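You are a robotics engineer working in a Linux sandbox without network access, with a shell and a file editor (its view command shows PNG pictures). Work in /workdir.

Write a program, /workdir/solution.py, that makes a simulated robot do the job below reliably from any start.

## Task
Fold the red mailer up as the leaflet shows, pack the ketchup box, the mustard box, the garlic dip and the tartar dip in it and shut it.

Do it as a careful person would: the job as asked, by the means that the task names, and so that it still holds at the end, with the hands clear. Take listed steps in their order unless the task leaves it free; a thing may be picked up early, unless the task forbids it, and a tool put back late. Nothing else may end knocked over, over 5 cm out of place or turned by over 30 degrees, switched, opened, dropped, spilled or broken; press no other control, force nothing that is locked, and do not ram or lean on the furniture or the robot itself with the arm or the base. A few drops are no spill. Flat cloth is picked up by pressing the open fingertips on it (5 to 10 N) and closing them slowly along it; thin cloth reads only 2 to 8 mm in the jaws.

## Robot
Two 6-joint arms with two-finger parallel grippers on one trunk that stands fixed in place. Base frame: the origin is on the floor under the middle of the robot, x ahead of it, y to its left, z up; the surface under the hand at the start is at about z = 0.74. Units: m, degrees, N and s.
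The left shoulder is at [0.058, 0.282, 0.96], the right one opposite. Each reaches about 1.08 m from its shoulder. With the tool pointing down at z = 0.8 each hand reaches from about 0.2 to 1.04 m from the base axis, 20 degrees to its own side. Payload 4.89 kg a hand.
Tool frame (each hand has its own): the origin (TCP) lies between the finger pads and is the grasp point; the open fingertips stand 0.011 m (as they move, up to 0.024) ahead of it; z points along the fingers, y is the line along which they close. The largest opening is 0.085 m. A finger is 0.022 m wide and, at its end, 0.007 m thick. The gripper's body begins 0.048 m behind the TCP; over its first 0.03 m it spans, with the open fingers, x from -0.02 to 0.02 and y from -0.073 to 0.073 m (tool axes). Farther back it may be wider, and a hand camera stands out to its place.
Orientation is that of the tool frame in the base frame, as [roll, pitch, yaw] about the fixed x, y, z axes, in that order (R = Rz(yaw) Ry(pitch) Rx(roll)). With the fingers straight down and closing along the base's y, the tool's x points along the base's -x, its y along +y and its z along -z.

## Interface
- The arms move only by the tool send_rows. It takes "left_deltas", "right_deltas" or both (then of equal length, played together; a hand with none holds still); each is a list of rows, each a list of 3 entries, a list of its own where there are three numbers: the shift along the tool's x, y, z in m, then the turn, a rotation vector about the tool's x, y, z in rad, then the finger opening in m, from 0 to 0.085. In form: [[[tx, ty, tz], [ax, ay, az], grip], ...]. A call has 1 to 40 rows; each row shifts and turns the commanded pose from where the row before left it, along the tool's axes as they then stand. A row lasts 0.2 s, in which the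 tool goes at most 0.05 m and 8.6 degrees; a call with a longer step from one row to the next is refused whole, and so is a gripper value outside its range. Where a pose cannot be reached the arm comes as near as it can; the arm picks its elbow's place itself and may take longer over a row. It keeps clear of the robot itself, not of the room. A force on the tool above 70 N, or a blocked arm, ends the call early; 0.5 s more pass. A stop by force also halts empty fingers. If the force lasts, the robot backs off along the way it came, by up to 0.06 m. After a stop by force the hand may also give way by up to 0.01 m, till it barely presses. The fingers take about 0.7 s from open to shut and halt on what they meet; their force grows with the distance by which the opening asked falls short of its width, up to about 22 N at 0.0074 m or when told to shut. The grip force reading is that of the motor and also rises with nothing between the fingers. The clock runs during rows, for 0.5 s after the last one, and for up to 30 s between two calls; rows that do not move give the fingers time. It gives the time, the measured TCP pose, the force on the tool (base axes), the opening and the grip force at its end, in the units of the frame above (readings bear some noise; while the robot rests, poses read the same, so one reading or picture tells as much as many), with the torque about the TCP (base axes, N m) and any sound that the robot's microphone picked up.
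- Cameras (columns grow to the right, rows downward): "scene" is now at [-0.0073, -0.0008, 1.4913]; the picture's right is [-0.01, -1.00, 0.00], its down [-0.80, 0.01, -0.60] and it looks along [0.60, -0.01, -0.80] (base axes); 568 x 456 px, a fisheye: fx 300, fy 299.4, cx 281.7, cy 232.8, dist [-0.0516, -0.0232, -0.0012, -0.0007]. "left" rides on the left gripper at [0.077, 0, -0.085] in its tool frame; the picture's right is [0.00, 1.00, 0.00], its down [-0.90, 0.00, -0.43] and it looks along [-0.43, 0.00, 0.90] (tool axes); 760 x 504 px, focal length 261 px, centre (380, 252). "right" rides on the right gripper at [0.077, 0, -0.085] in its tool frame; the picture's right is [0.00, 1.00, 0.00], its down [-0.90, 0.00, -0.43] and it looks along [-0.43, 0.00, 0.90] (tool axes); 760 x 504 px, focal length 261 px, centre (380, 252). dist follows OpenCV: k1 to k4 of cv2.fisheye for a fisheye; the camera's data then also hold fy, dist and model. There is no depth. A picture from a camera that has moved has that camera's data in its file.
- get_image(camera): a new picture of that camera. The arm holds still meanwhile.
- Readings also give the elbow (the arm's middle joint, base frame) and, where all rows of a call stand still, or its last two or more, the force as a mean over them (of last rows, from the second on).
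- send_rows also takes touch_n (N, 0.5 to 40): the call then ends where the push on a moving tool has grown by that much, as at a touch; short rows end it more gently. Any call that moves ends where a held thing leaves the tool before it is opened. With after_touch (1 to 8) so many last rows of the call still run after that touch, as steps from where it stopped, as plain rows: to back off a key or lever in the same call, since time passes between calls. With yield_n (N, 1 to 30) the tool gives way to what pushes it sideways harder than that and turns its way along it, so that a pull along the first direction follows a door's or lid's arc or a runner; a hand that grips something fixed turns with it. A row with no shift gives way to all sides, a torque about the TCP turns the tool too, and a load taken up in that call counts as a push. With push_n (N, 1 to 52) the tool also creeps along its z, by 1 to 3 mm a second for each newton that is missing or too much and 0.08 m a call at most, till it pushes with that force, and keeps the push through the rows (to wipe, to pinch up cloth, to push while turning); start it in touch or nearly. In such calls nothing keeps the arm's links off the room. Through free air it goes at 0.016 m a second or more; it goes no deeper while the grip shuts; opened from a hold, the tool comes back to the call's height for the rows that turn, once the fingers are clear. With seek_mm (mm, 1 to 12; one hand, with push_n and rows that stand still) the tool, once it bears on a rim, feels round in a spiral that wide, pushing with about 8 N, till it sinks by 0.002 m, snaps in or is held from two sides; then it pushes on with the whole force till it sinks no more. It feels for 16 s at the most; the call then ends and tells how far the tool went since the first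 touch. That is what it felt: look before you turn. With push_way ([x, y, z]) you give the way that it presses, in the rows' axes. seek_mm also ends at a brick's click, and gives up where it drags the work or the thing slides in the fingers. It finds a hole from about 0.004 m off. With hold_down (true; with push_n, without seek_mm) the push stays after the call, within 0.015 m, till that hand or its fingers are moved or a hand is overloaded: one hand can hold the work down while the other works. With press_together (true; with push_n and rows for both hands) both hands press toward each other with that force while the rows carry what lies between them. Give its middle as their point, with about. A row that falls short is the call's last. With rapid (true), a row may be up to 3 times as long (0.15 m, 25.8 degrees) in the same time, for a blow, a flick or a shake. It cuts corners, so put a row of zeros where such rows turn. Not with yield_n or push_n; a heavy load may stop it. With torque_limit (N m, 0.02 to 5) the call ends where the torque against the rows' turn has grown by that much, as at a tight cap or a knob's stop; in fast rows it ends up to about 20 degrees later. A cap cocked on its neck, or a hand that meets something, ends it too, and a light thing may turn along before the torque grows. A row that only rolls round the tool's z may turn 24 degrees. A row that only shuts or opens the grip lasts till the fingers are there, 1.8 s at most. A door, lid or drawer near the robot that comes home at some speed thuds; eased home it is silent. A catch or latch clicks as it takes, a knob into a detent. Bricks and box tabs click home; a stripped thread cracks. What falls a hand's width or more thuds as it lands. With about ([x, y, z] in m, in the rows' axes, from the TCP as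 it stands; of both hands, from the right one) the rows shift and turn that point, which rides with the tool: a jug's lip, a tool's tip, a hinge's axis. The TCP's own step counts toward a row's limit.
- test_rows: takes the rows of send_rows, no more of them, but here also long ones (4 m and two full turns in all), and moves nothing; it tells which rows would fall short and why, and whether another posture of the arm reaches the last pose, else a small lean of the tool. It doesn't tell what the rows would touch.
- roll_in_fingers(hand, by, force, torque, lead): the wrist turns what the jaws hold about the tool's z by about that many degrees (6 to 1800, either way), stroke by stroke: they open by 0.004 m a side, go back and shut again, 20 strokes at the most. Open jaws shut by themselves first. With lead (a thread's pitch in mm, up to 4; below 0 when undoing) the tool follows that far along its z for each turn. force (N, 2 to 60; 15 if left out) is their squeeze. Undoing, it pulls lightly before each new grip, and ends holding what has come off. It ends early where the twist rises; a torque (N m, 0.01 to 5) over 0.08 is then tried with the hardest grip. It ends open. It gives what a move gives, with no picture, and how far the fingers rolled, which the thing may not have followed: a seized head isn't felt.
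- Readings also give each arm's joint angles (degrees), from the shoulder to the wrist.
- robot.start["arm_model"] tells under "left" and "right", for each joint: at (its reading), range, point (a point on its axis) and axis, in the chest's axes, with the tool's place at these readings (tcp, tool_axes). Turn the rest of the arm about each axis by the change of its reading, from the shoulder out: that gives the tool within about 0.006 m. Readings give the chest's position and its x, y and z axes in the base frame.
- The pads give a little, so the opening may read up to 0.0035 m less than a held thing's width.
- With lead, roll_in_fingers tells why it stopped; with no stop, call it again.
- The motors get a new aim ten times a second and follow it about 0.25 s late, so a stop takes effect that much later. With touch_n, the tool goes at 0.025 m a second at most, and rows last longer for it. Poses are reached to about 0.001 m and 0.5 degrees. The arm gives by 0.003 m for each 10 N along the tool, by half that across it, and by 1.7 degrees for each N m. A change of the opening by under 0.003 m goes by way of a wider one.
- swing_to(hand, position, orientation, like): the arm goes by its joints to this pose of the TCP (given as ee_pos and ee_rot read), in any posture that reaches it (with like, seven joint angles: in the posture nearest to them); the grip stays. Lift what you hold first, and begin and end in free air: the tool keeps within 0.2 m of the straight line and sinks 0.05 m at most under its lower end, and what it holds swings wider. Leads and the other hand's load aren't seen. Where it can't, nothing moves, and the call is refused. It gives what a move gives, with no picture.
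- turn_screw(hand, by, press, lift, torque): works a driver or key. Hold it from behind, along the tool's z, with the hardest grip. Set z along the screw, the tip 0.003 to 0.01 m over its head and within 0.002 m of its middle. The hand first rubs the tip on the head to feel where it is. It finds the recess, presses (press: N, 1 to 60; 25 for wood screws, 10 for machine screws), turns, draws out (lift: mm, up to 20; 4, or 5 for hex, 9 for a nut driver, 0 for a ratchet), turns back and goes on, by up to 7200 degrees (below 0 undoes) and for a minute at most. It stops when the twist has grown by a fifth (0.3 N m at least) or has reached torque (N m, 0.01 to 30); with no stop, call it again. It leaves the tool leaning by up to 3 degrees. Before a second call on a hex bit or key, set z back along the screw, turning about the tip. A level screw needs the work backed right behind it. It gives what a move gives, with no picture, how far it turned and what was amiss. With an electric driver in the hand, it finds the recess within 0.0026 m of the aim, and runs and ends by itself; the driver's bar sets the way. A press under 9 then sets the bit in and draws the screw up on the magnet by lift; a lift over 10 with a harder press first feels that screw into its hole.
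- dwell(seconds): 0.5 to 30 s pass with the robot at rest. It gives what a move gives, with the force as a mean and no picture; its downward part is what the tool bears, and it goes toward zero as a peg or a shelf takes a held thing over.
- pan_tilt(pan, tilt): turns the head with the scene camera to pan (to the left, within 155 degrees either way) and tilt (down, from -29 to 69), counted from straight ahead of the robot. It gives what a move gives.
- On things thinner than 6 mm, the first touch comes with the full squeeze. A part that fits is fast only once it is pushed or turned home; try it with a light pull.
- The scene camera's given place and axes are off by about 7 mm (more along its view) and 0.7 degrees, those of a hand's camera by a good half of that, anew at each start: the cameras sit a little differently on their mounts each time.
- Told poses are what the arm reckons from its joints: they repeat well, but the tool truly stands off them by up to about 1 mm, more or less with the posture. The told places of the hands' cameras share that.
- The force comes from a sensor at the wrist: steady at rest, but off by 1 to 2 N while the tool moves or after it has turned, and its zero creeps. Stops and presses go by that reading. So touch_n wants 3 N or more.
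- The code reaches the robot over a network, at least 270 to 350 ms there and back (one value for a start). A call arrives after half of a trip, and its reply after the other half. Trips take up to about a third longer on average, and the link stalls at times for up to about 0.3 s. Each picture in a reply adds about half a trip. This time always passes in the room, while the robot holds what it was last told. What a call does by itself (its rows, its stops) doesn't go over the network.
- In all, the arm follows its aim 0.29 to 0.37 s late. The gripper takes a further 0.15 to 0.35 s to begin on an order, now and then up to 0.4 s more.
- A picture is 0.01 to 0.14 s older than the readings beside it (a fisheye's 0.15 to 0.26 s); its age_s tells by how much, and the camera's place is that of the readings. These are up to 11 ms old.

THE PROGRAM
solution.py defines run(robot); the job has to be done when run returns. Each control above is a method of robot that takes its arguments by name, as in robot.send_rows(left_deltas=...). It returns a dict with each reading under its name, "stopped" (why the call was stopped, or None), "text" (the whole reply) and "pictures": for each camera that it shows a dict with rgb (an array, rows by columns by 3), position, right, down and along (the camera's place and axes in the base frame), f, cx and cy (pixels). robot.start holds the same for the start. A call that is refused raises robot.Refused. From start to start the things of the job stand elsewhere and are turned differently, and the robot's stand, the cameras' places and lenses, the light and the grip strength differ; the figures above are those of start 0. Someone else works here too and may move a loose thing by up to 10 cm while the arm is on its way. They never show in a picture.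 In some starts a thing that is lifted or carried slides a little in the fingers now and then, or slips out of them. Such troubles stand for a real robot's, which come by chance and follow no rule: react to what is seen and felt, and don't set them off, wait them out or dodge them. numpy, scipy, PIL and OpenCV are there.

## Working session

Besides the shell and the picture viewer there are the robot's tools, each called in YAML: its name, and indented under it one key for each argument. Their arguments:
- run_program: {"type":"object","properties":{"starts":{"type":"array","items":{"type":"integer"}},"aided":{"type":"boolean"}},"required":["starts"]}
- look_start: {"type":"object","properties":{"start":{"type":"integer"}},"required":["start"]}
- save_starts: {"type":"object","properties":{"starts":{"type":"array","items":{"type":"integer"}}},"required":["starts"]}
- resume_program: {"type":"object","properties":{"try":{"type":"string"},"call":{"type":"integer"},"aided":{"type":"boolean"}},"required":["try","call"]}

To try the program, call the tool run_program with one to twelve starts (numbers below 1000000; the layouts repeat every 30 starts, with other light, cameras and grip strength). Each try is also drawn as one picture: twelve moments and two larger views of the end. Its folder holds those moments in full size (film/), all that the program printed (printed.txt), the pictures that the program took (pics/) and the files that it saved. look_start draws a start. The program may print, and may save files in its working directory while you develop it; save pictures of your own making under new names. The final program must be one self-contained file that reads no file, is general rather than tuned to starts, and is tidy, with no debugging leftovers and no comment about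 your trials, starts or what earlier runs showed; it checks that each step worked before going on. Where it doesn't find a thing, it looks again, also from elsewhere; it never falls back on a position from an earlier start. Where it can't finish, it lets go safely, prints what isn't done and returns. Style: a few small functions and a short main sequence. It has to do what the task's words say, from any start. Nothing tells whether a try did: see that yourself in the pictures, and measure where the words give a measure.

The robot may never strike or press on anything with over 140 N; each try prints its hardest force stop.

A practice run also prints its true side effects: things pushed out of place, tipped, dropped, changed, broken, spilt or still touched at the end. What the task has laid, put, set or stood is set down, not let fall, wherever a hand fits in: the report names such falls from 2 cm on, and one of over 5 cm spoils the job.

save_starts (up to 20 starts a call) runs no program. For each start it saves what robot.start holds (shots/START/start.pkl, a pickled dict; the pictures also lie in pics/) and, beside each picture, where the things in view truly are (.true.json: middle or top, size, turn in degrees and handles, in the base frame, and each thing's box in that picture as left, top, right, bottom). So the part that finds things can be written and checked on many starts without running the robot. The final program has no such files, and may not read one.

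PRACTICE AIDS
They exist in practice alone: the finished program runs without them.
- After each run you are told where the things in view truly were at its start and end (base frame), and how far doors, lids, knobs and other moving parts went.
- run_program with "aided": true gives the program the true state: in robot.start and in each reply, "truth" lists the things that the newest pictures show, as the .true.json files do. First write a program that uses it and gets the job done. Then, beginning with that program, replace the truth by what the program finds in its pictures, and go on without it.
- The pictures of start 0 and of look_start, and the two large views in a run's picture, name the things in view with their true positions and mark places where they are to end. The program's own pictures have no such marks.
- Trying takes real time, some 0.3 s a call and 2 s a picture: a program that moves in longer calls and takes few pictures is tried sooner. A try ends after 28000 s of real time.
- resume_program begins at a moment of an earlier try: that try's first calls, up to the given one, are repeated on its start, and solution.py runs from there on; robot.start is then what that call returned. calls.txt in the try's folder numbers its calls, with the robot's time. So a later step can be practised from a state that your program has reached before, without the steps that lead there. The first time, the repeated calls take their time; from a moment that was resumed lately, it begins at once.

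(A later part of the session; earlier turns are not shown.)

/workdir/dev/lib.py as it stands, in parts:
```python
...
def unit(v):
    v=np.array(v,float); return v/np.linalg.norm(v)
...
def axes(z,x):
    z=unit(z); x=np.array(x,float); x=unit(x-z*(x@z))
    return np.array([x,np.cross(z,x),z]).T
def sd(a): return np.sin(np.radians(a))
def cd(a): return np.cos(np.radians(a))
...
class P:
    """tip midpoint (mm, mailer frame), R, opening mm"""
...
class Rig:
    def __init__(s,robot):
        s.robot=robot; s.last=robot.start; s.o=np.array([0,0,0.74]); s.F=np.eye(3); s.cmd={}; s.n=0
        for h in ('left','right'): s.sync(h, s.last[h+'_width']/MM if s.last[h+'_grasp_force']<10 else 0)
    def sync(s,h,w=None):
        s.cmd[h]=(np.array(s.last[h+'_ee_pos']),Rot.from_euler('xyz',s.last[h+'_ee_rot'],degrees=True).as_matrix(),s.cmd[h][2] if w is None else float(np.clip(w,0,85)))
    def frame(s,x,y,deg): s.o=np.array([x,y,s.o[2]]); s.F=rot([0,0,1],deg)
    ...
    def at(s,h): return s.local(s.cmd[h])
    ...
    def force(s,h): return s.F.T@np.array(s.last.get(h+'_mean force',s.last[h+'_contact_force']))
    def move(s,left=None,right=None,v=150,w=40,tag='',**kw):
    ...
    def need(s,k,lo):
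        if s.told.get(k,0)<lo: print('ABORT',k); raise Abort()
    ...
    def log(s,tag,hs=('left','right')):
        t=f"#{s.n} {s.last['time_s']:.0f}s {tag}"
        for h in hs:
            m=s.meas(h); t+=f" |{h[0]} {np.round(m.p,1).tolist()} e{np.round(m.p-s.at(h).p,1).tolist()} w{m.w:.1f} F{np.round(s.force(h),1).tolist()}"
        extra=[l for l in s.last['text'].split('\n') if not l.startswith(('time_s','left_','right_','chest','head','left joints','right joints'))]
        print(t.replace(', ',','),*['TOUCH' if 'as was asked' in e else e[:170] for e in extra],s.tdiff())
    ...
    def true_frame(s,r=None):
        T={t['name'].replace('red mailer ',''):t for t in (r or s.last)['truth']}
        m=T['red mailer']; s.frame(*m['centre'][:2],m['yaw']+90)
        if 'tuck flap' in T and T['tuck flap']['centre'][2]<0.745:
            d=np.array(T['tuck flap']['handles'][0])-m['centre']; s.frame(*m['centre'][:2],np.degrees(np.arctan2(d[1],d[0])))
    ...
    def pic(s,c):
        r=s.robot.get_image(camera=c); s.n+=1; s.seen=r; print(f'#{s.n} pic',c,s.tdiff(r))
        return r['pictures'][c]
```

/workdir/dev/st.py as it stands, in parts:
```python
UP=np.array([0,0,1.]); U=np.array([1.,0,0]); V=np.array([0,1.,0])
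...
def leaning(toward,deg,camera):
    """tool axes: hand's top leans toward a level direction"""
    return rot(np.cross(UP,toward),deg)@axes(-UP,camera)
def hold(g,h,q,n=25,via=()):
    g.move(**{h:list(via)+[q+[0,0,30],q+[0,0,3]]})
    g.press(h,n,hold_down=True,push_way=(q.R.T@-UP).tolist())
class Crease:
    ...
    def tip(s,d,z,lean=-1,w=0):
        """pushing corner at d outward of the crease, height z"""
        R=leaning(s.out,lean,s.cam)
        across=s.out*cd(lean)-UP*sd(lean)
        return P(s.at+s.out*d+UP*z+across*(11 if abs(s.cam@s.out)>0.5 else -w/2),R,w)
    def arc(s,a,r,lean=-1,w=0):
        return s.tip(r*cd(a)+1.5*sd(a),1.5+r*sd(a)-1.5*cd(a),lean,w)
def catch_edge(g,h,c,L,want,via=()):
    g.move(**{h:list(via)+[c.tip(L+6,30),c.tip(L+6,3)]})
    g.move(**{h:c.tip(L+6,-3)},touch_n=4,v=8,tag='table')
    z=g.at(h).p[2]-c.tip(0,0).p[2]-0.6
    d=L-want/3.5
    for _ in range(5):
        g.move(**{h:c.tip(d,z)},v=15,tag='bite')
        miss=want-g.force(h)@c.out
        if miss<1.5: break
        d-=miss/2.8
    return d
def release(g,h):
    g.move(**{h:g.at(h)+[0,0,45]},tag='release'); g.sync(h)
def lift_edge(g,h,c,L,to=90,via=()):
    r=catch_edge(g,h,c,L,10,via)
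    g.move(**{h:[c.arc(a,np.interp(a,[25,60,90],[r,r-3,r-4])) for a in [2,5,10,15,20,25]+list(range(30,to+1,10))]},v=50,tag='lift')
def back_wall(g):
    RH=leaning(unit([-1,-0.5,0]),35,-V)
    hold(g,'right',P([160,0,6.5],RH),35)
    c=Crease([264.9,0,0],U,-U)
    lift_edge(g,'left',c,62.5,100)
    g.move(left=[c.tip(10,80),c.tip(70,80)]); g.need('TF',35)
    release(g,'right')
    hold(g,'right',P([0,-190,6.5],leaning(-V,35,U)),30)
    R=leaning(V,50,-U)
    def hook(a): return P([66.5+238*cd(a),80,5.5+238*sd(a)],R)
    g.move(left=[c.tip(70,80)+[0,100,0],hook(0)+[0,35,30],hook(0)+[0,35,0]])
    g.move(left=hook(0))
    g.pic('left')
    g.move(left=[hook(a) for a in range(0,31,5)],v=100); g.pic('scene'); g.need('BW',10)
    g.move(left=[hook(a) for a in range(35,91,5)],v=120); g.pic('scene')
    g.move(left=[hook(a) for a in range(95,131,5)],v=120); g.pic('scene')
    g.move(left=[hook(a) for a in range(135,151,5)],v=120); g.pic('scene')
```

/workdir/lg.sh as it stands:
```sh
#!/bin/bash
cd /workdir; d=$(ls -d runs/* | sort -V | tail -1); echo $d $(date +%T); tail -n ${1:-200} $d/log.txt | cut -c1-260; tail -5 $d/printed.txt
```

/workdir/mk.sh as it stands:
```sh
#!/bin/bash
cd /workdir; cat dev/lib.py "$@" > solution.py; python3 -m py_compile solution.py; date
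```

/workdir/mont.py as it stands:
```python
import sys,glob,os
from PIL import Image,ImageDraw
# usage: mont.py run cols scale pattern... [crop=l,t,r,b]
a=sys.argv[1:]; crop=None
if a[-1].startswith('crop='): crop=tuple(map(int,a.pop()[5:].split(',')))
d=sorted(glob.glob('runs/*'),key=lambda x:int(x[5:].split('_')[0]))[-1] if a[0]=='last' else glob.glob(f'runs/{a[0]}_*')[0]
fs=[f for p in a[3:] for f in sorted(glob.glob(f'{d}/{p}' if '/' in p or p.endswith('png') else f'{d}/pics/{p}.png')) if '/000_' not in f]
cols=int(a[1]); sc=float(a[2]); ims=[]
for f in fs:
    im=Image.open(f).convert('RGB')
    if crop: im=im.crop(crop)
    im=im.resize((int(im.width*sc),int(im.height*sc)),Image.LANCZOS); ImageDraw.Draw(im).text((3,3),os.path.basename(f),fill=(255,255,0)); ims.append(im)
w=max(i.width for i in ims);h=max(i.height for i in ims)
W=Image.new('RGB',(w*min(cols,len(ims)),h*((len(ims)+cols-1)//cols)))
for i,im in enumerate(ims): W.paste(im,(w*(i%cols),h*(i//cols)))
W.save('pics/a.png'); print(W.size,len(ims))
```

```bash
cd /workdir; ./lg.sh
```

```text
runs/019_start9 22:23:19
#2 pic scene M=(483,184,741,-85,0)
#3 5s  |l [370.1,59.9,150.1] e[0.1,-0.1,0.1] w0.0 F[-0.8,0.3,-0.3] 
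#4 11s  |r [159.4,-0.5,9.9] e[-0.6,-0.5,0.4] w0.0 F[-0.8,-0.0,2.7] 
#5 12s press |r [159.9,-0.0,5.5] e[0.0,0.0,0.0] w0.0 F[-5.7,-3.9,22.6] M=(483,184,742,-85,0)
#6 16s  |l [344.8,0.1,3.7] e[0.4,0.1,0.5] w0.0 F[-1.1,0.7,-0.1] 
#7 17s table |l [344.8,0.1,0.3] e[0.0,0.0,0.0] w0.0 F[0.6,-0.3,1.9] TOUCH 
#8 19s bite |l [338.8,0.0,0.7] e[3.3,0.0,1.0] w0.0 F[11.8,-0.9,1.2] 
#9 23s lift |l [269.6,0.3,64.1] e[1.9,0.3,7.3] w0.0 F[2.7,2.0,14.3] TF=96
#10 25s  |l [345.7,0.3,80.0] e[-0.2,0.3,-0.2] w0.0 F[0.2,0.2,0.6] TF=48
#11 26s release |r [160.5,-0.3,32.6] e[0.6,-0.3,-18.0] w0.0 F[-1.6,-0.9,2.2] 
#12 30s  |r [0.2,-189.8,10.2] e[0.2,0.2,0.7] w0.0 F[-2.8,-1.0,2.8] 
#13 31s press |r [0.2,-189.9,3.9] e[0.0,0.0,0.0] w0.0 F[-6.1,-1.9,19.9] RIW=1
#14 35s  |l [304.1,115.2,5.4] e[-0.4,0.2,-0.1] w0.0 F[0.5,-0.0,0.9] RWT=-1
#15 36s  |l [304.7,79.9,5.3] e[0.2,-0.1,-0.2] w0.0 F[0.1,0.4,1.4] 
#16 pic left 
#17 40s  |l [272.2,80.4,123.3] e[-0.4,0.4,-1.2] w0.0 F[2.1,0.7,0.0] L=11 M=(483,184,753,-85,4) RIW=2 ROW=1 RWT=2 TF=59
#18 pic scene 
ABORT BW
```

```bash
cd /workdir; sed -n 9,13p runs/019_start9/calls.txt | cut -c1-120; python3 - <<'E'
s=open('dev/st.py').read()
a=s.index('def back_wall')
s=s[:a]+'''RH=leaning(unit([-1,-0.5,0]),35,-V)
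def set_flap(g):
    hold(g,'right',P([160,0,6.5],RH),35)
    c=Crease([264.9,0,0],U,-U)
    lift_edge(g,'left',c,62.5,100)
    g.move(left=[c.tip(10,80),c.tip(70,80)]); g.need('TF',35)
    release(g,'right')
def back_wall(g):
    hold(g,'right',P([-30,-10,6.5],RH),35)
    R=leaning(V,50,-U)
    def hook(a): return P([66.5+238*cd(a),80,5.5+238*sd(a)],R)
    g.move(left=[g.at('left')+[0,100,0],hook(0)+[0,35,30],hook(0)+[0,35,0]]+[hook(a) for a in range(0,61,5)],v=120); g.pic('scene')
    g.move(left=[hook(a) for a in range(65,106,5)],v=120); g.pic('scene')
    c=Crease([66.5,70,0],U,-U)
    g.move(left=[c.arc(103,232,5),c.arc(100,150,20),c.arc(98,90,25),c.arc(100,55,25)],v=100); g.pic('scene')
    g.move(left=[c.arc(a,55,25) for a in range(110,151,10)],v=60); g.pic('scene')
    g.move(left=[c.arc(a,55,25) for a in (160,168)],v=60)
    g.pic('scene')
    g.move(left=[c.arc(a,55,25) for a in range(160,79,-10)]+[c.tip(130,120,25)]); g.pic('scene')
'''
open('dev/st.py','w').write(s)
E
cat > dev/e3.py <<'E'
def main(g):
    g.pic('scene'); g.true_frame(g.seen)
    back_wall(g)
E
./mk.sh dev/st.py dev/e3.py
```

```text
9 23.2 s send_rows
10 24.8 s send_rows
11 26.1 s send_rows
12 29.5 s send_rows
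13 31.4 s send_rows
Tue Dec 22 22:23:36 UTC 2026
```

resume_program:
  try: "runs/019_start9"
  call: 11
  aided: true

```text
start 9: the program ran to its end; ended at 56 s after 15 calls; force stops 0; side effects: sampler is still touched; picture: runs/020_start9/film.png
truly, at the start (base frame, m): red mailer middle [0.483, 0.184, 0.741], turned -85.0 degrees; ketchup box middle [0.513, -0.283, 0.758], turned 139.0 degrees; red mailer inside top [0.487, 0.184, 0.743], turned -85.0 degrees; mustard box middle [0.576, -0.226, 0.758], turned 139.0 degrees; garlic dip middle [0.613, -0.373, 0.758], turned 49.0 degrees; tartar dip middle [0.668, -0.31, 0.758], turned 49.0 degrees; red mailer back wall middle [0.584, 0.192, 0.741], turned to -0.0 degrees (shut 90.0, open 0.0); red mailer right back ear middle [0.594, 0.058, 0.741], turned to 0.0 degrees (shut 90.0, open 0.0); red mailer right outer wall middle [0.495, 0.041, 0.741], turned to 0.0 degrees (shut 90.0, open 0.0); red mailer right wall top middle [0.498, 0.003, 0.741], turned to 0.0 degrees (shut 90.0, open 0.0); red mailer lid middle [0.683, 0.201, 0.741], turned to 0.0 degrees (shut 90.0, open 0.0); red mailer right lid wing middle [0.694, 0.078, 0.741], turned to 0.0 degrees (shut 90.0, open 0.0); red mailer right inner wall middle [0.501, -0.034, 0.741], turned to 0.0 degrees (shut 90.0, open 0.0); red mailer front wall middle [0.383, 0.175, 0.741], turned to 0.0 degrees (shut 90.0, open 0.0); red mailer right front ear middle [0.395, 0.041, 0.741], turned to -0.0 degrees (shut 90.0, open 0.0); red mailer left back ear middle [0.571, 0.327, 0.741], turned to 0.0 degrees (shut 90.0, open 0.0)
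truly, at the end (base frame, m): red mailer middle [0.483, 0.184, 0.741], turned -85.0 degrees; ketchup box middle [0.513, -0.283, 0.758], turned 139.0 degrees; red mailer inside top [0.487, 0.185, 0.743], turned -85.0 degrees; mustard box middle [0.576, -0.226, 0.758], turned 139.0 degrees; garlic dip middle [0.613, -0.373, 0.758], turned 49.0 degrees; tartar dip middle [0.668, -0.31, 0.758], turned 49.0 degrees; red mailer front wall middle [0.383, 0.176, 0.742], turned to 0.0 degrees (shut 90.0, open 0.0); red mailer right front ear middle [0.395, 0.041, 0.742], turned to 0.0 degrees (shut 90.0, open 0.0); red mailer right outer wall middle [0.495, 0.042, 0.741], turned to 0.0 degrees (shut 90.0, open 0.0); red mailer back wall middle [0.584, 0.193, 0.742], turned to 0.1 degrees (shut 90.0, open 0.0); red mailer left lid wing middle [0.674, 0.324, 0.742], turned to 0.2 degrees (shut 90.0, open 0.0); red mailer tuck flap middle [0.768, 0.208, 0.764], turned to 47.5 degrees (shut 90.0, open 0.0); red mailer lid middle [0.683, 0.201, 0.742], turned to -0.1 degrees (shut 90.0, open 0.0); red mailer left front ear middle [0.372, 0.31, 0.742], turned to 0.0 degrees (shut 90.0, open 0.0); red mailer left outer wall middle [0.471, 0.327, 0.741], turned to 0.0 degrees (shut 90.0, open 0.0); red mailer right wall top middle [0.499, 0.004, 0.742], turned to -0.0 degrees (shut 90.0, open 0.0)
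truly, parts that move: red mailer back wall turns from 90 (shut) to 0 (open) degrees: -0 at the start, -0.1 to 0.1 on the way, 0.1 at the end; red mailer right back ear turns from 90 (shut) to 0 (open) degrees: 0 at the start, 0 to 0.1 on the way, 0.1 at the end; red mailer right outer wall turns from 90 (shut) to 0 (open) degrees: 0 at the start, 0 to 0 on the way, 0 at the end; red mailer right wall top turns from 90 (shut) to 0 (open) degrees: 0 at the start, 0 to 0 on the way, -0 at the end; red mailer lid turns from 90 (shut) to 0 (open) degrees: 0 at the start, -0.1 to 0.1 on the way, -0.1 at the end; red mailer right lid wing turns from 90 (shut) to 0 (open) degrees: 0 at the start, 0 to 0.4 on the way, 0.4 at the end; red mailer right inner wall turns from 90 (shut) to 0 (open) degrees: 0 at the start, 0 to 0 on the way, 0 at the end; red mailer front wall turns from 90 (shut) to 0 (open) degrees: 0 at the start, 0 to 0 on the way, 0 at the end
```

```bash
cd /workdir; ./lg.sh; python3 mont.py last 3 1.3 '*scene' crop=90,30,450,330
```

```text
runs/020_start9 22:26:54
#1 pic scene M=(483,184,742,-85,0) TF=48
#2 29s  |r [-29.6,-9.6,9.0] e[0.4,0.4,-0.5] w0.0 F[-1.8,-0.5,2.6] 
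#3 31s press |r [-29.6,-9.4,5.8] e[0.0,0.0,0.0] w0.0 F[-5.0,-4.4,23.7] M=(483,184,741,-85,0)
#4 38s  |l [185.0,80.0,211.6] e[-0.5,-0.0,-0.0] w0.0 F[1.0,0.3,0.6] 
#5 pic scene 
#6 41s  |l [4.2,78.6,235.7] e[-0.7,-1.4,0.3] w0.0 F[-0.2,0.5,1.1] 
#7 pic scene 
#8 46s  |l [67.8,69.2,52.2] e[-0.6,-0.8,0.9] w0.0 F[1.3,1.0,0.4] 
#9 pic scene 
#10 49s  |l [28.1,69.0,26.0] e[-1.5,-1.0,0.4] w0.0 F[-0.2,1.1,0.7] 
#11 pic scene 
#12 50s  |l [22.4,69.0,9.6] e[-0.6,-1.0,-0.1] w0.0 F[1.0,1.5,0.2] 
#13 pic scene 
#14 55s  |l [205.5,69.8,115.6] e[-0.9,-0.2,0.3] w0.0 F[0.8,1.0,0.2] 
#15 pic scene 
(1404, 1170) 7
```

View /workdir/pics/a.png

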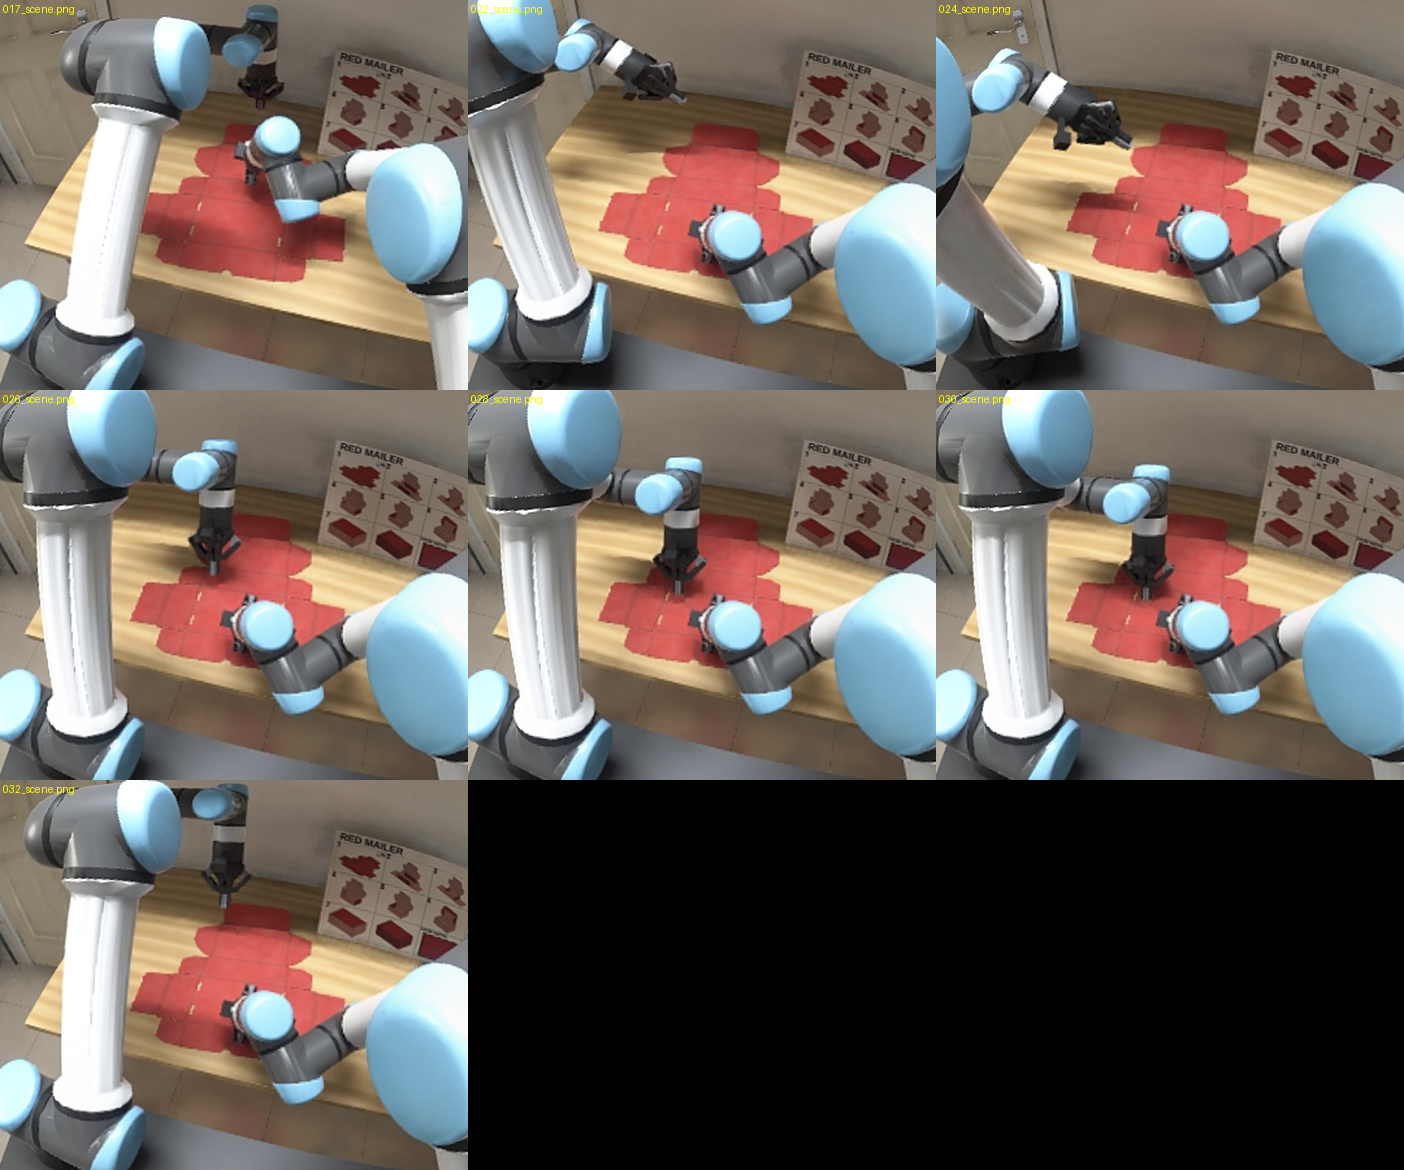

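```bash
cd /workdir; python3 - <<'E'
s=open('dev/st.py').read()
a=s.index('def back_wall')
s=s[:a]+'''def back_wall(g):
    hold(g,'right',P([-30,-10,6.5],RH),35)
    R=leaning(V,50,-U)
    def hook(a):
        r=np.interp(a,[3.5,8,12,18,25,90],[227,222,216,212,210,206])
        return P([77.5+r*cd(a),80,-8.5+r*sd(a)],R)
    g.move(left=[g.at('left')+[0,100,0],hook(3.5)+[0,35,30],hook(3.5)+[0,35,0]]+[hook(a) for a in [3.5,8,12,18]+list(range(25,61,5))],v=120); g.pic('scene'); g.need('L',3)
    g.move(left=[hook(a) for a in range(65,111,5)],v=120); g.pic('scene'); g.need('L',3)
    c=Crease([66.5,70,0],U,-U)
    g.move(left=[c.arc(110,200,0),c.arc(108,150,20),c.arc(102,90,25),c.arc(100,55,25)],v=100); g.pic('scene')
    g.move(left=[c.arc(a,55,25) for a in range(110,151,10)],v=60); g.pic('scene')
    g.move(left=[c.arc(a,55,25) for a in (160,168)],v=60)
    g.pic('scene')
    g.move(left=[c.arc(a,55,25) for a in range(160,79,-10)]+[c.tip(130,120,25)]); g.pic('scene')
'''
open('dev/st.py','w').write(s)
E
./mk.sh dev/st.py dev/e3.py
```

```text
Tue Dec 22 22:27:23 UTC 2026
```

resume_program:
  try: "runs/019_start9"
  call: 11
  aided: true

```text
start 9: the program ran to its end; ended at 48 s after 10 calls; force stops 1, the hardest at 70 N; side effects: sampler is still touched; sampler lid is still touched; sampler flap is still touched; picture: runs/021_start9/film.png
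truly, at the start (base frame, m): red mailer middle [0.483, 0.184, 0.741], turned -85.0 degrees; ketchup box middle [0.513, -0.283, 0.758], turned 139.0 degrees; red mailer inside top [0.487, 0.184, 0.743], turned -85.0 degrees; mustard box middle [0.576, -0.226, 0.758], turned 139.0 degrees; garlic dip middle [0.613, -0.373, 0.758], turned 49.0 degrees; tartar dip middle [0.668, -0.31, 0.758], turned 49.0 degrees; red mailer back wall middle [0.584, 0.192, 0.741], turned to -0.0 degrees (shut 90.0, open 0.0); red mailer right back ear middle [0.594, 0.058, 0.741], turned to 0.0 degrees (shut 90.0, open 0.0); red mailer right outer wall middle [0.495, 0.041, 0.741], turned to 0.0 degrees (shut 90.0, open 0.0); red mailer right wall top middle [0.498, 0.003, 0.741], turned to 0.0 degrees (shut 90.0, open 0.0); red mailer lid middle [0.683, 0.201, 0.741], turned to 0.0 degrees (shut 90.0, open 0.0); red mailer right lid wing middle [0.694, 0.078, 0.741], turned to 0.0 degrees (shut 90.0, open 0.0); red mailer right inner wall middle [0.501, -0.034, 0.741], turned to 0.0 degrees (shut 90.0, open 0.0); red mailer front wall middle [0.383, 0.175, 0.741], turned to 0.0 degrees (shut 90.0, open 0.0); red mailer right front ear middle [0.395, 0.041, 0.741], turned to -0.0 degrees (shut 90.0, open 0.0); red mailer left back ear middle [0.571, 0.327, 0.741], turned to 0.0 degrees (shut 90.0, open 0.0)
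truly, at the end (base frame, m): red mailer middle [0.484, 0.184, 0.741], turned -80.0 degrees; red mailer inside top [0.488, 0.184, 0.743], turned -80.0 degrees; red mailer front wall middle [0.385, 0.166, 0.742], turned to 1.0 degrees (shut 90.0, open 0.0); red mailer left lid wing middle [0.543, 0.319, 0.792], turned to -6.7 degrees (shut 90.0, open 0.0); red mailer lid middle [0.564, 0.198, 0.789], turned to 136.6 degrees (shut 90.0, open 0.0); red mailer tuck flap middle [0.48, 0.183, 0.828], turned to 29.7 degrees (shut 90.0, open 0.0); red mailer back wall middle [0.583, 0.201, 0.747], turned to 9.1 degrees (shut 90.0, open 0.0); red mailer left back ear middle [0.559, 0.334, 0.747], turned to 0.7 degrees (shut 90.0, open 0.0); red mailer right front ear middle [0.409, 0.034, 0.742], turned to 0.8 degrees (shut 90.0, open 0.0); red mailer left outer wall middle [0.459, 0.325, 0.742], turned to 0.2 degrees (shut 90.0, open 0.0); red mailer right outer wall middle [0.508, 0.043, 0.742], turned to 0.2 degrees (shut 90.0, open 0.0); red mailer left front ear middle [0.363, 0.3, 0.742], turned to 0.6 degrees (shut 90.0, open 0.0); red mailer left wall top middle [0.453, 0.362, 0.742], turned to -0.1 degrees (shut 90.0, open 0.0); red mailer right lid wing middle [0.586, 0.077, 0.792], turned to -6.9 degrees (shut 90.0, open 0.0); red mailer left inner wall middle [0.447, 0.399, 0.742], turned to -0.1 degrees (shut 90.0, open 0.0); red mailer right back ear middle [0.605, 0.068, 0.747], turned to 0.5 degrees (shut 90.0, open 0.0)
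truly, parts that move: red mailer back wall turns from 90 (shut) to 0 (open) degrees: -0 at the start, -0 to 79.5 on the way, 9.1 at the end; red mailer right back ear turns from 90 (shut) to 0 (open) degrees: 0 at the start, 0 to 0.5 on the way, 0.5 at the end; red mailer right outer wall turns from 90 (shut) to 0 (open) degrees: 0 at the start, 0 to 0.2 on the way, 0.2 at the end; red mailer right wall top turns from 90 (shut) to 0 (open) degrees: 0 at the start, -0.1 to 0 on the way, -0.1 at the end; red mailer lid turns from 90 (shut) to 0 (open) degrees: 0 at the start, 0 to 139.9 on the way, 136.6 at the end; red mailer right lid wing turns from 90 (shut) to 0 (open) degrees: 0 at the start, -7.3 to 0.4 on the way, -6.9 at the end; red mailer right inner wall turns from 90 (shut) to 0 (open) degrees: 0 at the start, -0.1 to 0 on the way, -0.1 at the end; red mailer front wall turns from 90 (shut) to 0 (open) degrees: 0 at the start, 0 to 1 on the way, 1 at the end
```

```bash
cd /workdir; ./lg.sh; python3 mont.py last 4 1 '*scene' crop=90,0,450,330
```

```text
runs/021_start9 22:29:07
#1 pic scene M=(483,184,742,-85,0) TF=48
#2 29s  |r [-29.6,-9.6,9.0] e[0.4,0.4,-0.5] w0.0 F[-1.8,-0.5,2.6] 
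#3 31s press |r [-29.6,-9.4,5.8] e[0.0,0.0,0.0] w0.0 F[-5.0,-4.4,23.7] M=(483,184,741,-85,0)
#4 38s  |l [181.3,80.2,171.9] e[-0.2,0.2,0.4] w0.0 F[3.8,0.1,1.5] BW=32 L=34 TF=58
#5 pic scene 
#6 41s  |l [6.4,79.3,186.0] e[-0.6,-0.7,0.9] w0.0 F[1.1,-0.1,2.4] BW=80 L=42 TF=54
#7 pic scene 
#8 46s  |l [72.2,69.5,61.7] e[3.8,-0.5,10.5] w0.0 F[6.1,1.4,24.2] BW=0 L=139 LLW=-4 RLW=-4 TF=28
#9 pic scene L=140 LLW=-7 RLW=-7 TF=26
#10 48s  |l [68.4,70.1,58.5] e[0.0,0.0,0.0] w0.0 F[5.2,2.5,3.9] stops so far: 1, the hardest at 70 N stopped in row 3 (right hand): the force on the tool passed its limit at 70 N (the readings are from after the stop); the commanded pose is now the measured on
(1440, 330) 4
```

View /workdir/pics/a.png

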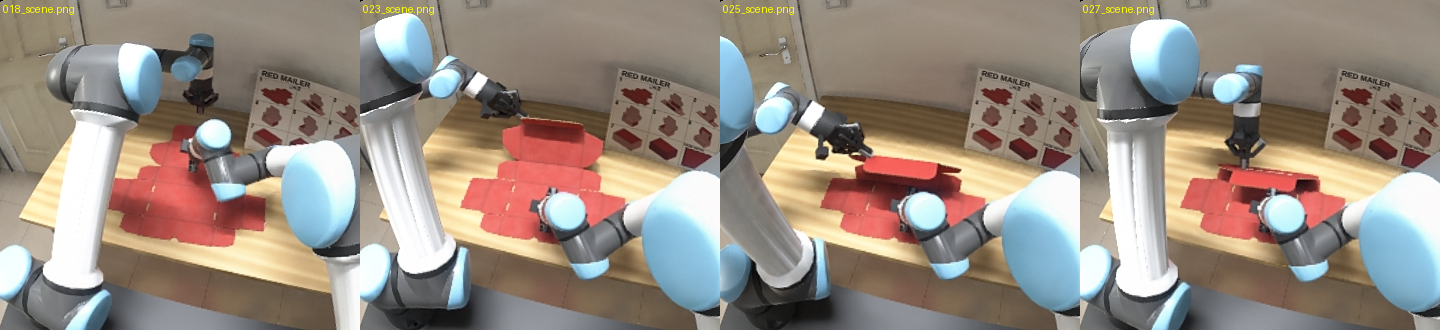

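```bash
cd /workdir; python3 - <<'E'
s=open('dev/st.py').read()
a=s.index('def back_wall')
s=s.replace("def catch_edge","""    def push(s,a,r,R,w=0):
        n=s.out*sd(a)-UP*cd(a)
        return P(s.at+UP*1.5+(s.out*cd(a)+UP*sd(a))*r+n*(1.5+11*abs(n@R[:,0])+(w/2+4.4)*abs(n@R[:,1])),R,w)
def catch_edge""")
a=s.index('def back_wall')
s=s[:a]+'''def back_wall(g):
    hold(g,'right',P([-30,-10,6.5],RH),35)
    R=leaning(V,50,-U)
    def hook(a):
        r=np.interp(a,[3.5,8,12,18,25,90],[227,222,216,212,210,206])
        return P([77.5+r*cd(a),80,-8.5+r*sd(a)],R)
    g.move(left=[g.at('left')+[0,100,0],hook(3.5)+[0,35,30],hook(3.5)+[0,35,0]]+[hook(a) for a in [3.5,8,12,18]+list(range(25,111,5))],v=120); g.need('L',3)
    c=Crease([66.5,50,0],U,-U); R=leaning(U,40,V)
    g.move(left=[hook(110)+[0,30,30],hook(110)+[100,130,30],P([260,200,80],R),P([260,50,20],R)],v=200); g.pic('scene')
    g.move(left=[c.push(a,55,R) for a in range(25,91,10)],v=100); g.pic('scene')
    g.move(left=[c.push(a,55,R) for a in range(100,151,10)],v=60); g.pic('scene')
    g.move(left=[c.push(a,55,R) for a in (160,168)],v=60)
    g.pic('scene')
    g.move(left=[c.push(a,55,R) for a in range(160,79,-10)]+[P([200,50,120],R)]); g.pic('scene')
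'''
open('dev/st.py','w').write(s)
E
./mk.sh dev/st.py dev/e3.py
```

```text
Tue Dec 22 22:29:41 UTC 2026
```

resume_program:
  try: "runs/019_start9"
  call: 11
  aided: true

```text
start 9: the program ran to its end; ended at 60 s after 14 calls; force stops 0; side effects: sampler is still touched; picture: runs/022_start9/film.png
truly, at the start (base frame, m): red mailer middle [0.483, 0.184, 0.741], turned -85.0 degrees; ketchup box middle [0.513, -0.283, 0.758], turned 139.0 degrees; red mailer inside top [0.487, 0.184, 0.743], turned -85.0 degrees; mustard box middle [0.576, -0.226, 0.758], turned 139.0 degrees; garlic dip middle [0.613, -0.373, 0.758], turned 49.0 degrees; tartar dip middle [0.668, -0.31, 0.758], turned 49.0 degrees; red mailer back wall middle [0.584, 0.192, 0.741], turned to -0.0 degrees (shut 90.0, open 0.0); red mailer right back ear middle [0.594, 0.058, 0.741], turned to 0.0 degrees (shut 90.0, open 0.0); red mailer right outer wall middle [0.495, 0.041, 0.741], turned to 0.0 degrees (shut 90.0, open 0.0); red mailer right wall top middle [0.498, 0.003, 0.741], turned to 0.0 degrees (shut 90.0, open 0.0); red mailer lid middle [0.683, 0.201, 0.741], turned to 0.0 degrees (shut 90.0, open 0.0); red mailer right lid wing middle [0.694, 0.078, 0.741], turned to 0.0 degrees (shut 90.0, open 0.0); red mailer right inner wall middle [0.501, -0.034, 0.741], turned to 0.0 degrees (shut 90.0, open 0.0); red mailer front wall middle [0.383, 0.175, 0.741], turned to 0.0 degrees (shut 90.0, open 0.0); red mailer right front ear middle [0.395, 0.041, 0.741], turned to -0.0 degrees (shut 90.0, open 0.0); red mailer left back ear middle [0.571, 0.327, 0.741], turned to 0.0 degrees (shut 90.0, open 0.0)
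truly, at the end (base frame, m): red mailer middle [0.483, 0.184, 0.741], turned -85.0 degrees; red mailer inside top [0.487, 0.185, 0.743], turned -85.0 degrees; red mailer front wall middle [0.383, 0.176, 0.741], turned to 0.0 degrees (shut 90.0, open 0.0); red mailer back wall middle [0.555, 0.19, 0.776], turned to 81.1 degrees (shut 90.0, open 0.0); red mailer lid middle [0.592, 0.194, 0.866], turned to -20.8 degrees (shut 90.0, open 0.0); red mailer tuck flap middle [0.62, 0.196, 0.953], turned to 38.2 degrees (shut 90.0, open 0.0); red mailer left lid wing middle [0.582, 0.316, 0.867], turned to 0.3 degrees (shut 90.0, open 0.0); red mailer right front ear middle [0.395, 0.041, 0.742], turned to 0.0 degrees (shut 90.0, open 0.0); red mailer right outer wall middle [0.495, 0.042, 0.741], turned to 0.0 degrees (shut 90.0, open 0.0); red mailer left front ear middle [0.372, 0.31, 0.742], turned to 0.0 degrees (shut 90.0, open 0.0); red mailer left outer wall middle [0.471, 0.327, 0.742], turned to 0.0 degrees (shut 90.0, open 0.0); red mailer right wall top middle [0.499, 0.004, 0.742], turned to -0.0 degrees (shut 90.0, open 0.0); red mailer right back ear middle [0.581, 0.062, 0.772], turned to -32.0 degrees (shut 90.0, open 0.0); red mailer left back ear middle [0.559, 0.322, 0.772], turned to -32.0 degrees (shut 90.0, open 0.0); red mailer left wall top middle [0.468, 0.364, 0.742], turned to -0.0 degrees (shut 90.0, open 0.0); red mailer right lid wing middle [0.603, 0.071, 0.867], turned to 0.3 degrees (shut 90.0, open 0.0)
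truly, parts that move: red mailer back wall turns from 90 (shut) to 0 (open) degrees: -0 at the start, -0 to 155.1 on the way, 81.1 at the end; red mailer right back ear turns from 90 (shut) to 0 (open) degrees: 0 at the start, -54.5 to 0.1 on the way, -32 at the end; red mailer right outer wall turns from 90 (shut) to 0 (open) degrees: 0 at the start, 0 to 0 on the way, 0 at the end; red mailer right wall top turns from 90 (shut) to 0 (open) degrees: 0 at the start, 0 to 0 on the way, -0 at the end; red mailer lid turns from 90 (shut) to 0 (open) degrees: 0 at the start, -46.1 to 42.2 on the way, -20.8 at the end; red mailer right lid wing turns from 90 (shut) to 0 (open) degrees: 0 at the start, 0 to 0.4 on the way, 0.3 at the end; red mailer right inner wall turns from 90 (shut) to 0 (open) degrees: 0 at the start, 0 to 0 on the way, -0 at the end; red mailer front wall turns from 90 (shut) to 0 (open) degrees: 0 at the start, 0 to 0 on the way, 0 at the end
```

```bash
cd /workdir; ./lg.sh; python3 mont.py last 3 1 '*scene' crop=90,0,450,330
```

```text
runs/022_start9 22:31:34
#1 pic scene M=(483,184,742,-85,0) TF=48
#2 29s  |r [-29.6,-9.6,9.0] e[0.4,0.4,-0.5] w0.0 F[-1.8,-0.5,2.6] 
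#3 31s press |r [-29.6,-9.4,5.8] e[0.0,0.0,0.0] w0.0 F[-5.0,-4.4,23.7] M=(483,184,741,-85,0)
#4 40s  |l [6.3,79.8,185.9] e[-0.8,-0.2,0.8] w0.0 F[1.4,0.1,2.4] BW=80 L=42 TF=54
#5 46s  |l [259.6,49.2,19.6] e[-0.4,-0.8,-0.4] w0.0 F[4.3,0.1,0.8] BW=27 L=16 TF=48
#6 pic scene 
#7 50s  |l [76.4,49.4,56.0] e[0.1,-0.6,0.2] w0.0 F[7.5,0.7,-1.1] BW=87 L=19 TF=47
#8 pic scene 
#9 53s  |l [24.5,49.3,36.9] e[4.5,-0.7,5.9] w0.0 F[14.4,2.5,15.3] BW=141 L=-23 LBE=-12 RBE=-12 TF=34
#10 pic scene BW=142 L=-24 LBE=-14
#11 55s  |l [19.3,49.4,29.5] e[5.8,-0.6,13.0] w0.0 F[13.3,3.2,36.6] BW=151 L=-39 LBE=-38 TF=37
#12 pic scene BW=155 L=-46 LBE=-54 RBE=-54 TF=38
#13 60s  |l [199.6,49.6,120.0] e[-0.4,-0.4,0.0] w0.0 F[3.3,0.5,0.9] BW=81 L=-21 LBE=-32 RBE=-32
#14 pic scene 
(1080, 660) 6
```

View /workdir/pics/a.png

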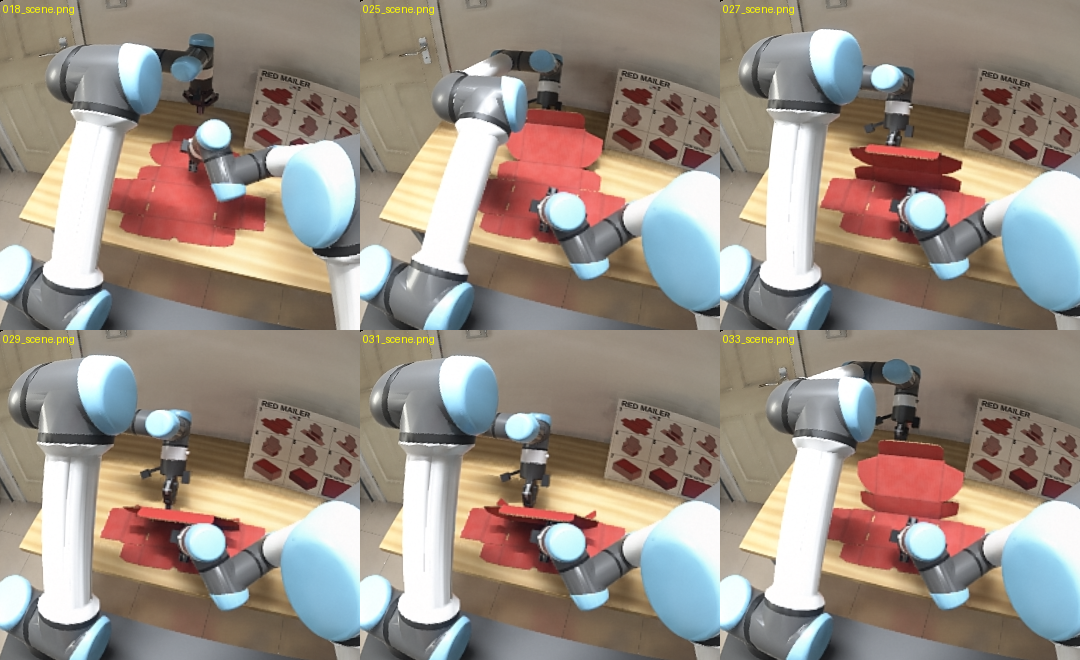

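```bash
cd /workdir; tail -2 runs/022_start9/calls.txt; cat >> dev/st.py <<'E'
def front_wall(g):
    release(g,'right')
    g.move(right=[P([-150,-22,40],axes(-UP,-U))])
    q=P([20,20,5.5],leaning(V,35,-U),0)
    hold(g,'left',q,35,via=[P([190,230,150],leaning(V,10,V),0),P([0,230,150],q.R),q+[-20,30,100]])
    c=Crease([-66.5,-22,0],-U,-U)
    lift_edge(g,'right',c,69,90)
    g.move(right=[c.tip(10,85),c.tip(70,85)]); g.pic('left'); g.need('FW',35)
    c=Crease([-66.5,-60,0],-U,-U); R=leaning(-U,10,-U)
    g.move(right=[c.tip(70,40)]+[c.push(a,55,R) for a in range(40,131,10)],v=100)
    for top in (130,130,140,150,160,170):
        g.move(right=[c.push(a,55,R) for a in range(60,top+1,10)] if top>130 or g.n>14 else c.push(130,55,R),v=100)
        g.move(right=[c.push(a,55,R) for a in range(top-10,49,-10)],v=100)
E
cat > dev/e3.py <<'E'
def main(g):
    g.pic('scene'); g.true_frame(g.seen)
    front_wall(g); g.pic('left')
E
./mk.sh dev/st.py dev/e3.py
```

```text
24 59.6 s send_rows
25 59.9 s get_image
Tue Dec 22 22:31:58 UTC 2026
```

resume_program:
  try: "runs/022_start9"
  call: 25
  aided: true

```text
start 9: the program ran to its end; ended at 89 s after 12 calls; force stops 0; side effects: sampler is still touched; picture: runs/023_start9/film.png
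truly, at the start (base frame, m): red mailer middle [0.483, 0.184, 0.741], turned -85.0 degrees; ketchup box middle [0.513, -0.283, 0.758], turned 139.0 degrees; red mailer inside top [0.487, 0.184, 0.743], turned -85.0 degrees; mustard box middle [0.576, -0.226, 0.758], turned 139.0 degrees; garlic dip middle [0.613, -0.373, 0.758], turned 49.0 degrees; tartar dip middle [0.668, -0.31, 0.758], turned 49.0 degrees; red mailer back wall middle [0.584, 0.192, 0.741], turned to -0.0 degrees (shut 90.0, open 0.0); red mailer right back ear middle [0.594, 0.058, 0.741], turned to 0.0 degrees (shut 90.0, open 0.0); red mailer right outer wall middle [0.495, 0.041, 0.741], turned to 0.0 degrees (shut 90.0, open 0.0); red mailer right wall top middle [0.498, 0.003, 0.741], turned to 0.0 degrees (shut 90.0, open 0.0); red mailer lid middle [0.683, 0.201, 0.741], turned to 0.0 degrees (shut 90.0, open 0.0); red mailer right lid wing middle [0.694, 0.078, 0.741], turned to 0.0 degrees (shut 90.0, open 0.0); red mailer right inner wall middle [0.501, -0.034, 0.741], turned to 0.0 degrees (shut 90.0, open 0.0); red mailer front wall middle [0.383, 0.175, 0.741], turned to 0.0 degrees (shut 90.0, open 0.0); red mailer right front ear middle [0.395, 0.041, 0.741], turned to -0.0 degrees (shut 90.0, open 0.0); red mailer left back ear middle [0.571, 0.327, 0.741], turned to 0.0 degrees (shut 90.0, open 0.0)
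truly, at the end (base frame, m): red mailer middle [0.484, 0.184, 0.741], turned -85.0 degrees; ketchup box middle [0.513, -0.283, 0.758], turned 139.0 degrees; red mailer inside top [0.488, 0.184, 0.743], turned -85.0 degrees; mustard box middle [0.576, -0.226, 0.758], turned 139.0 degrees; garlic dip middle [0.613, -0.373, 0.758], turned 49.0 degrees; tartar dip middle [0.668, -0.31, 0.758], turned 49.0 degrees; red mailer back wall middle [0.556, 0.19, 0.776], turned to 81.0 degrees (shut 90.0, open 0.0); red mailer left outer wall middle [0.472, 0.327, 0.742], turned to 0.7 degrees (shut 90.0, open 0.0); red mailer front wall middle [0.384, 0.175, 0.742], turned to 0.1 degrees (shut 90.0, open 0.0); red mailer lid middle [0.593, 0.194, 0.866], turned to -20.9 degrees (shut 90.0, open 0.0); red mailer left wall top middle [0.468, 0.364, 0.742], turned to -0.1 degrees (shut 90.0, open 0.0); red mailer left front ear middle [0.373, 0.31, 0.742], turned to 0.0 degrees (shut 90.0, open 0.0); red mailer right front ear middle [0.397, 0.041, 0.742], turned to 0.0 degrees (shut 90.0, open 0.0); red mailer left lid wing middle [0.583, 0.316, 0.867], turned to 0.3 degrees (shut 90.0, open 0.0); red mailer right back ear middle [0.583, 0.062, 0.772], turned to -31.6 degrees (shut 90.0, open 0.0); red mailer right outer wall middle [0.497, 0.042, 0.742], turned to 0.0 degrees (shut 90.0, open 0.0)
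truly, parts that move: red mailer back wall turns from 90 (shut) to 0 (open) degrees: -0 at the start, -0 to 155.1 on the way, 81 at the end; red mailer right back ear turns from 90 (shut) to 0 (open) degrees: 0 at the start, -32 to 0 on the way, -31.6 at the end; red mailer right outer wall turns from 90 (shut) to 0 (open) degrees: 0 at the start, 0 to 0 on the way, 0 at the end; red mailer right wall top turns from 90 (shut) to 0 (open) degrees: 0 at the start, 0 to 0 on the way, -0 at the end; red mailer lid turns from 90 (shut) to 0 (open) degrees: 0 at the start, -46.1 to 42.2 on the way, -20.9 at the end; red mailer right lid wing turns from 90 (shut) to 0 (open) degrees: 0 at the start, 0 to 0.4 on the way, 0.3 at the end; red mailer right inner wall turns from 90 (shut) to 0 (open) degrees: 0 at the start, 0 to 0 on the way, -0 at the end; red mailer front wall turns from 90 (shut) to 0 (open) degrees: 0 at the start, 0 to 0.1 on the way, 0.1 at the end
```

```bash
cd /workdir; ./lg.sh; python3 mont.py last 2 1 '*left'
```

```text
runs/023_start9 22:34:45
#1 pic scene BW=81 L=-21 LBE=-32 M=(483,184,741,-85,0) RBE=-32 TF=38
#2 62s release |r [-29.5,-9.3,34.1] e[-0.2,-0.0,-16.5] w0.0 F[-1.3,-0.7,1.6] M=(483,184,742,-85,0)
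#3 65s  |r [-149.2,-22.5,40.5] e[0.8,-0.5,0.5] w0.0 F[0.6,-0.2,-0.1] 
#4 73s  |l [20.1,19.7,8.1] e[0.1,-0.3,-0.4] w0.0 F[-0.1,0.4,1.2] 
#5 75s press |l [19.7,19.5,4.2] e[0.0,0.0,0.0] w0.0 F[-3.9,1.6,24.3] M=(483,184,741,-85,0)
#6 77s  |r [-152.7,-22.8,3.7] e[-0.2,-0.8,0.5] w0.0 F[0.2,-0.3,0.3] 
#7 78s table |r [-152.8,-22.8,0.2] e[0.0,0.0,0.0] w0.0 F[-0.4,0.0,0.0] TOUCH 
#8 80s bite |r [-146.3,-21.6,-0.0] e[-2.6,0.4,0.4] w0.0 F[-8.4,0.6,3.4] 
#9 81s bite |r [-146.2,-21.6,-0.0] e[-3.2,0.4,0.4] w0.0 F[-10.2,-2.4,4.4] 
#10 86s lift |r [-78.7,-21.6,63.3] e[0.3,0.4,0.0] w0.0 F[-0.3,0.3,0.5] LOW=1 M=(484,184,741,-85,0)
#11 89s  |r [-146.6,-21.8,84.8] e[0.9,0.2,-0.4] w0.0 F[-0.1,0.3,-0.3] 
#12 pic left 
ABORT FW
(760, 504) 1
```

```bash
cd /workdir; python3 - <<'E'
s=open('dev/lib.py').read()
s=s.replace("        extra=[l for","""        for h in ('left','right'):
            if h not in hs and np.linalg.norm(s.force(h))>6: t+=f" ({h[0]}{np.round(s.force(h)).astype(int).tolist()})"
        extra=[l for""")
open('dev/lib.py','w').write(s)
s=open('dev/st.py').read()
a=s.index('def front_wall')
s=s[:a]+'''def front_wall(g):
    q=P([20,20,5.5],leaning(V,35,-U),0)
    g.move(left=q+[0,0,-22],v=30)
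    c=Crease([-66.5,-22,0],-U,-U)
    r=catch_edge(g,'right',c,69,14)
    for a in (2,5,10,15,20,25,30,40,50,60,70,80,90):
        g.move(right=c.arc(a,np.interp(a,[10,60,90],[r,r-3,r-4])),v=50,tag=str(a))
    g.move(right=[c.tip(10,85),c.tip(70,85)]); g.pic('left'); g.need('FW',35)
    c=Crease([-66.5,-60,0],-U,-U); R=leaning(-U,10,-U)
    g.move(right=[c.tip(70,40)]+[c.push(a,55,R) for a in range(40,61,10)],v=100)
    for top in (130,130,140,150,160,170):
        g.move(right=[c.push(a,55,R) for a in range(60,top+1,10)],v=100)
        g.move(right=[c.push(a,55,R) for a in range(top-10,49,-10)],v=100)
'''
open('dev/st.py','w').write(s)
E
./mk.sh dev/st.py dev/e3.py; sed -n 28,31p runs/023_start9/calls.txt
```

```text
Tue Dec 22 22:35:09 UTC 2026
28 65.3 s send_rows
29 73.1 s send_rows
30 75.1 s send_rows
31 76.6 s send_rows
```

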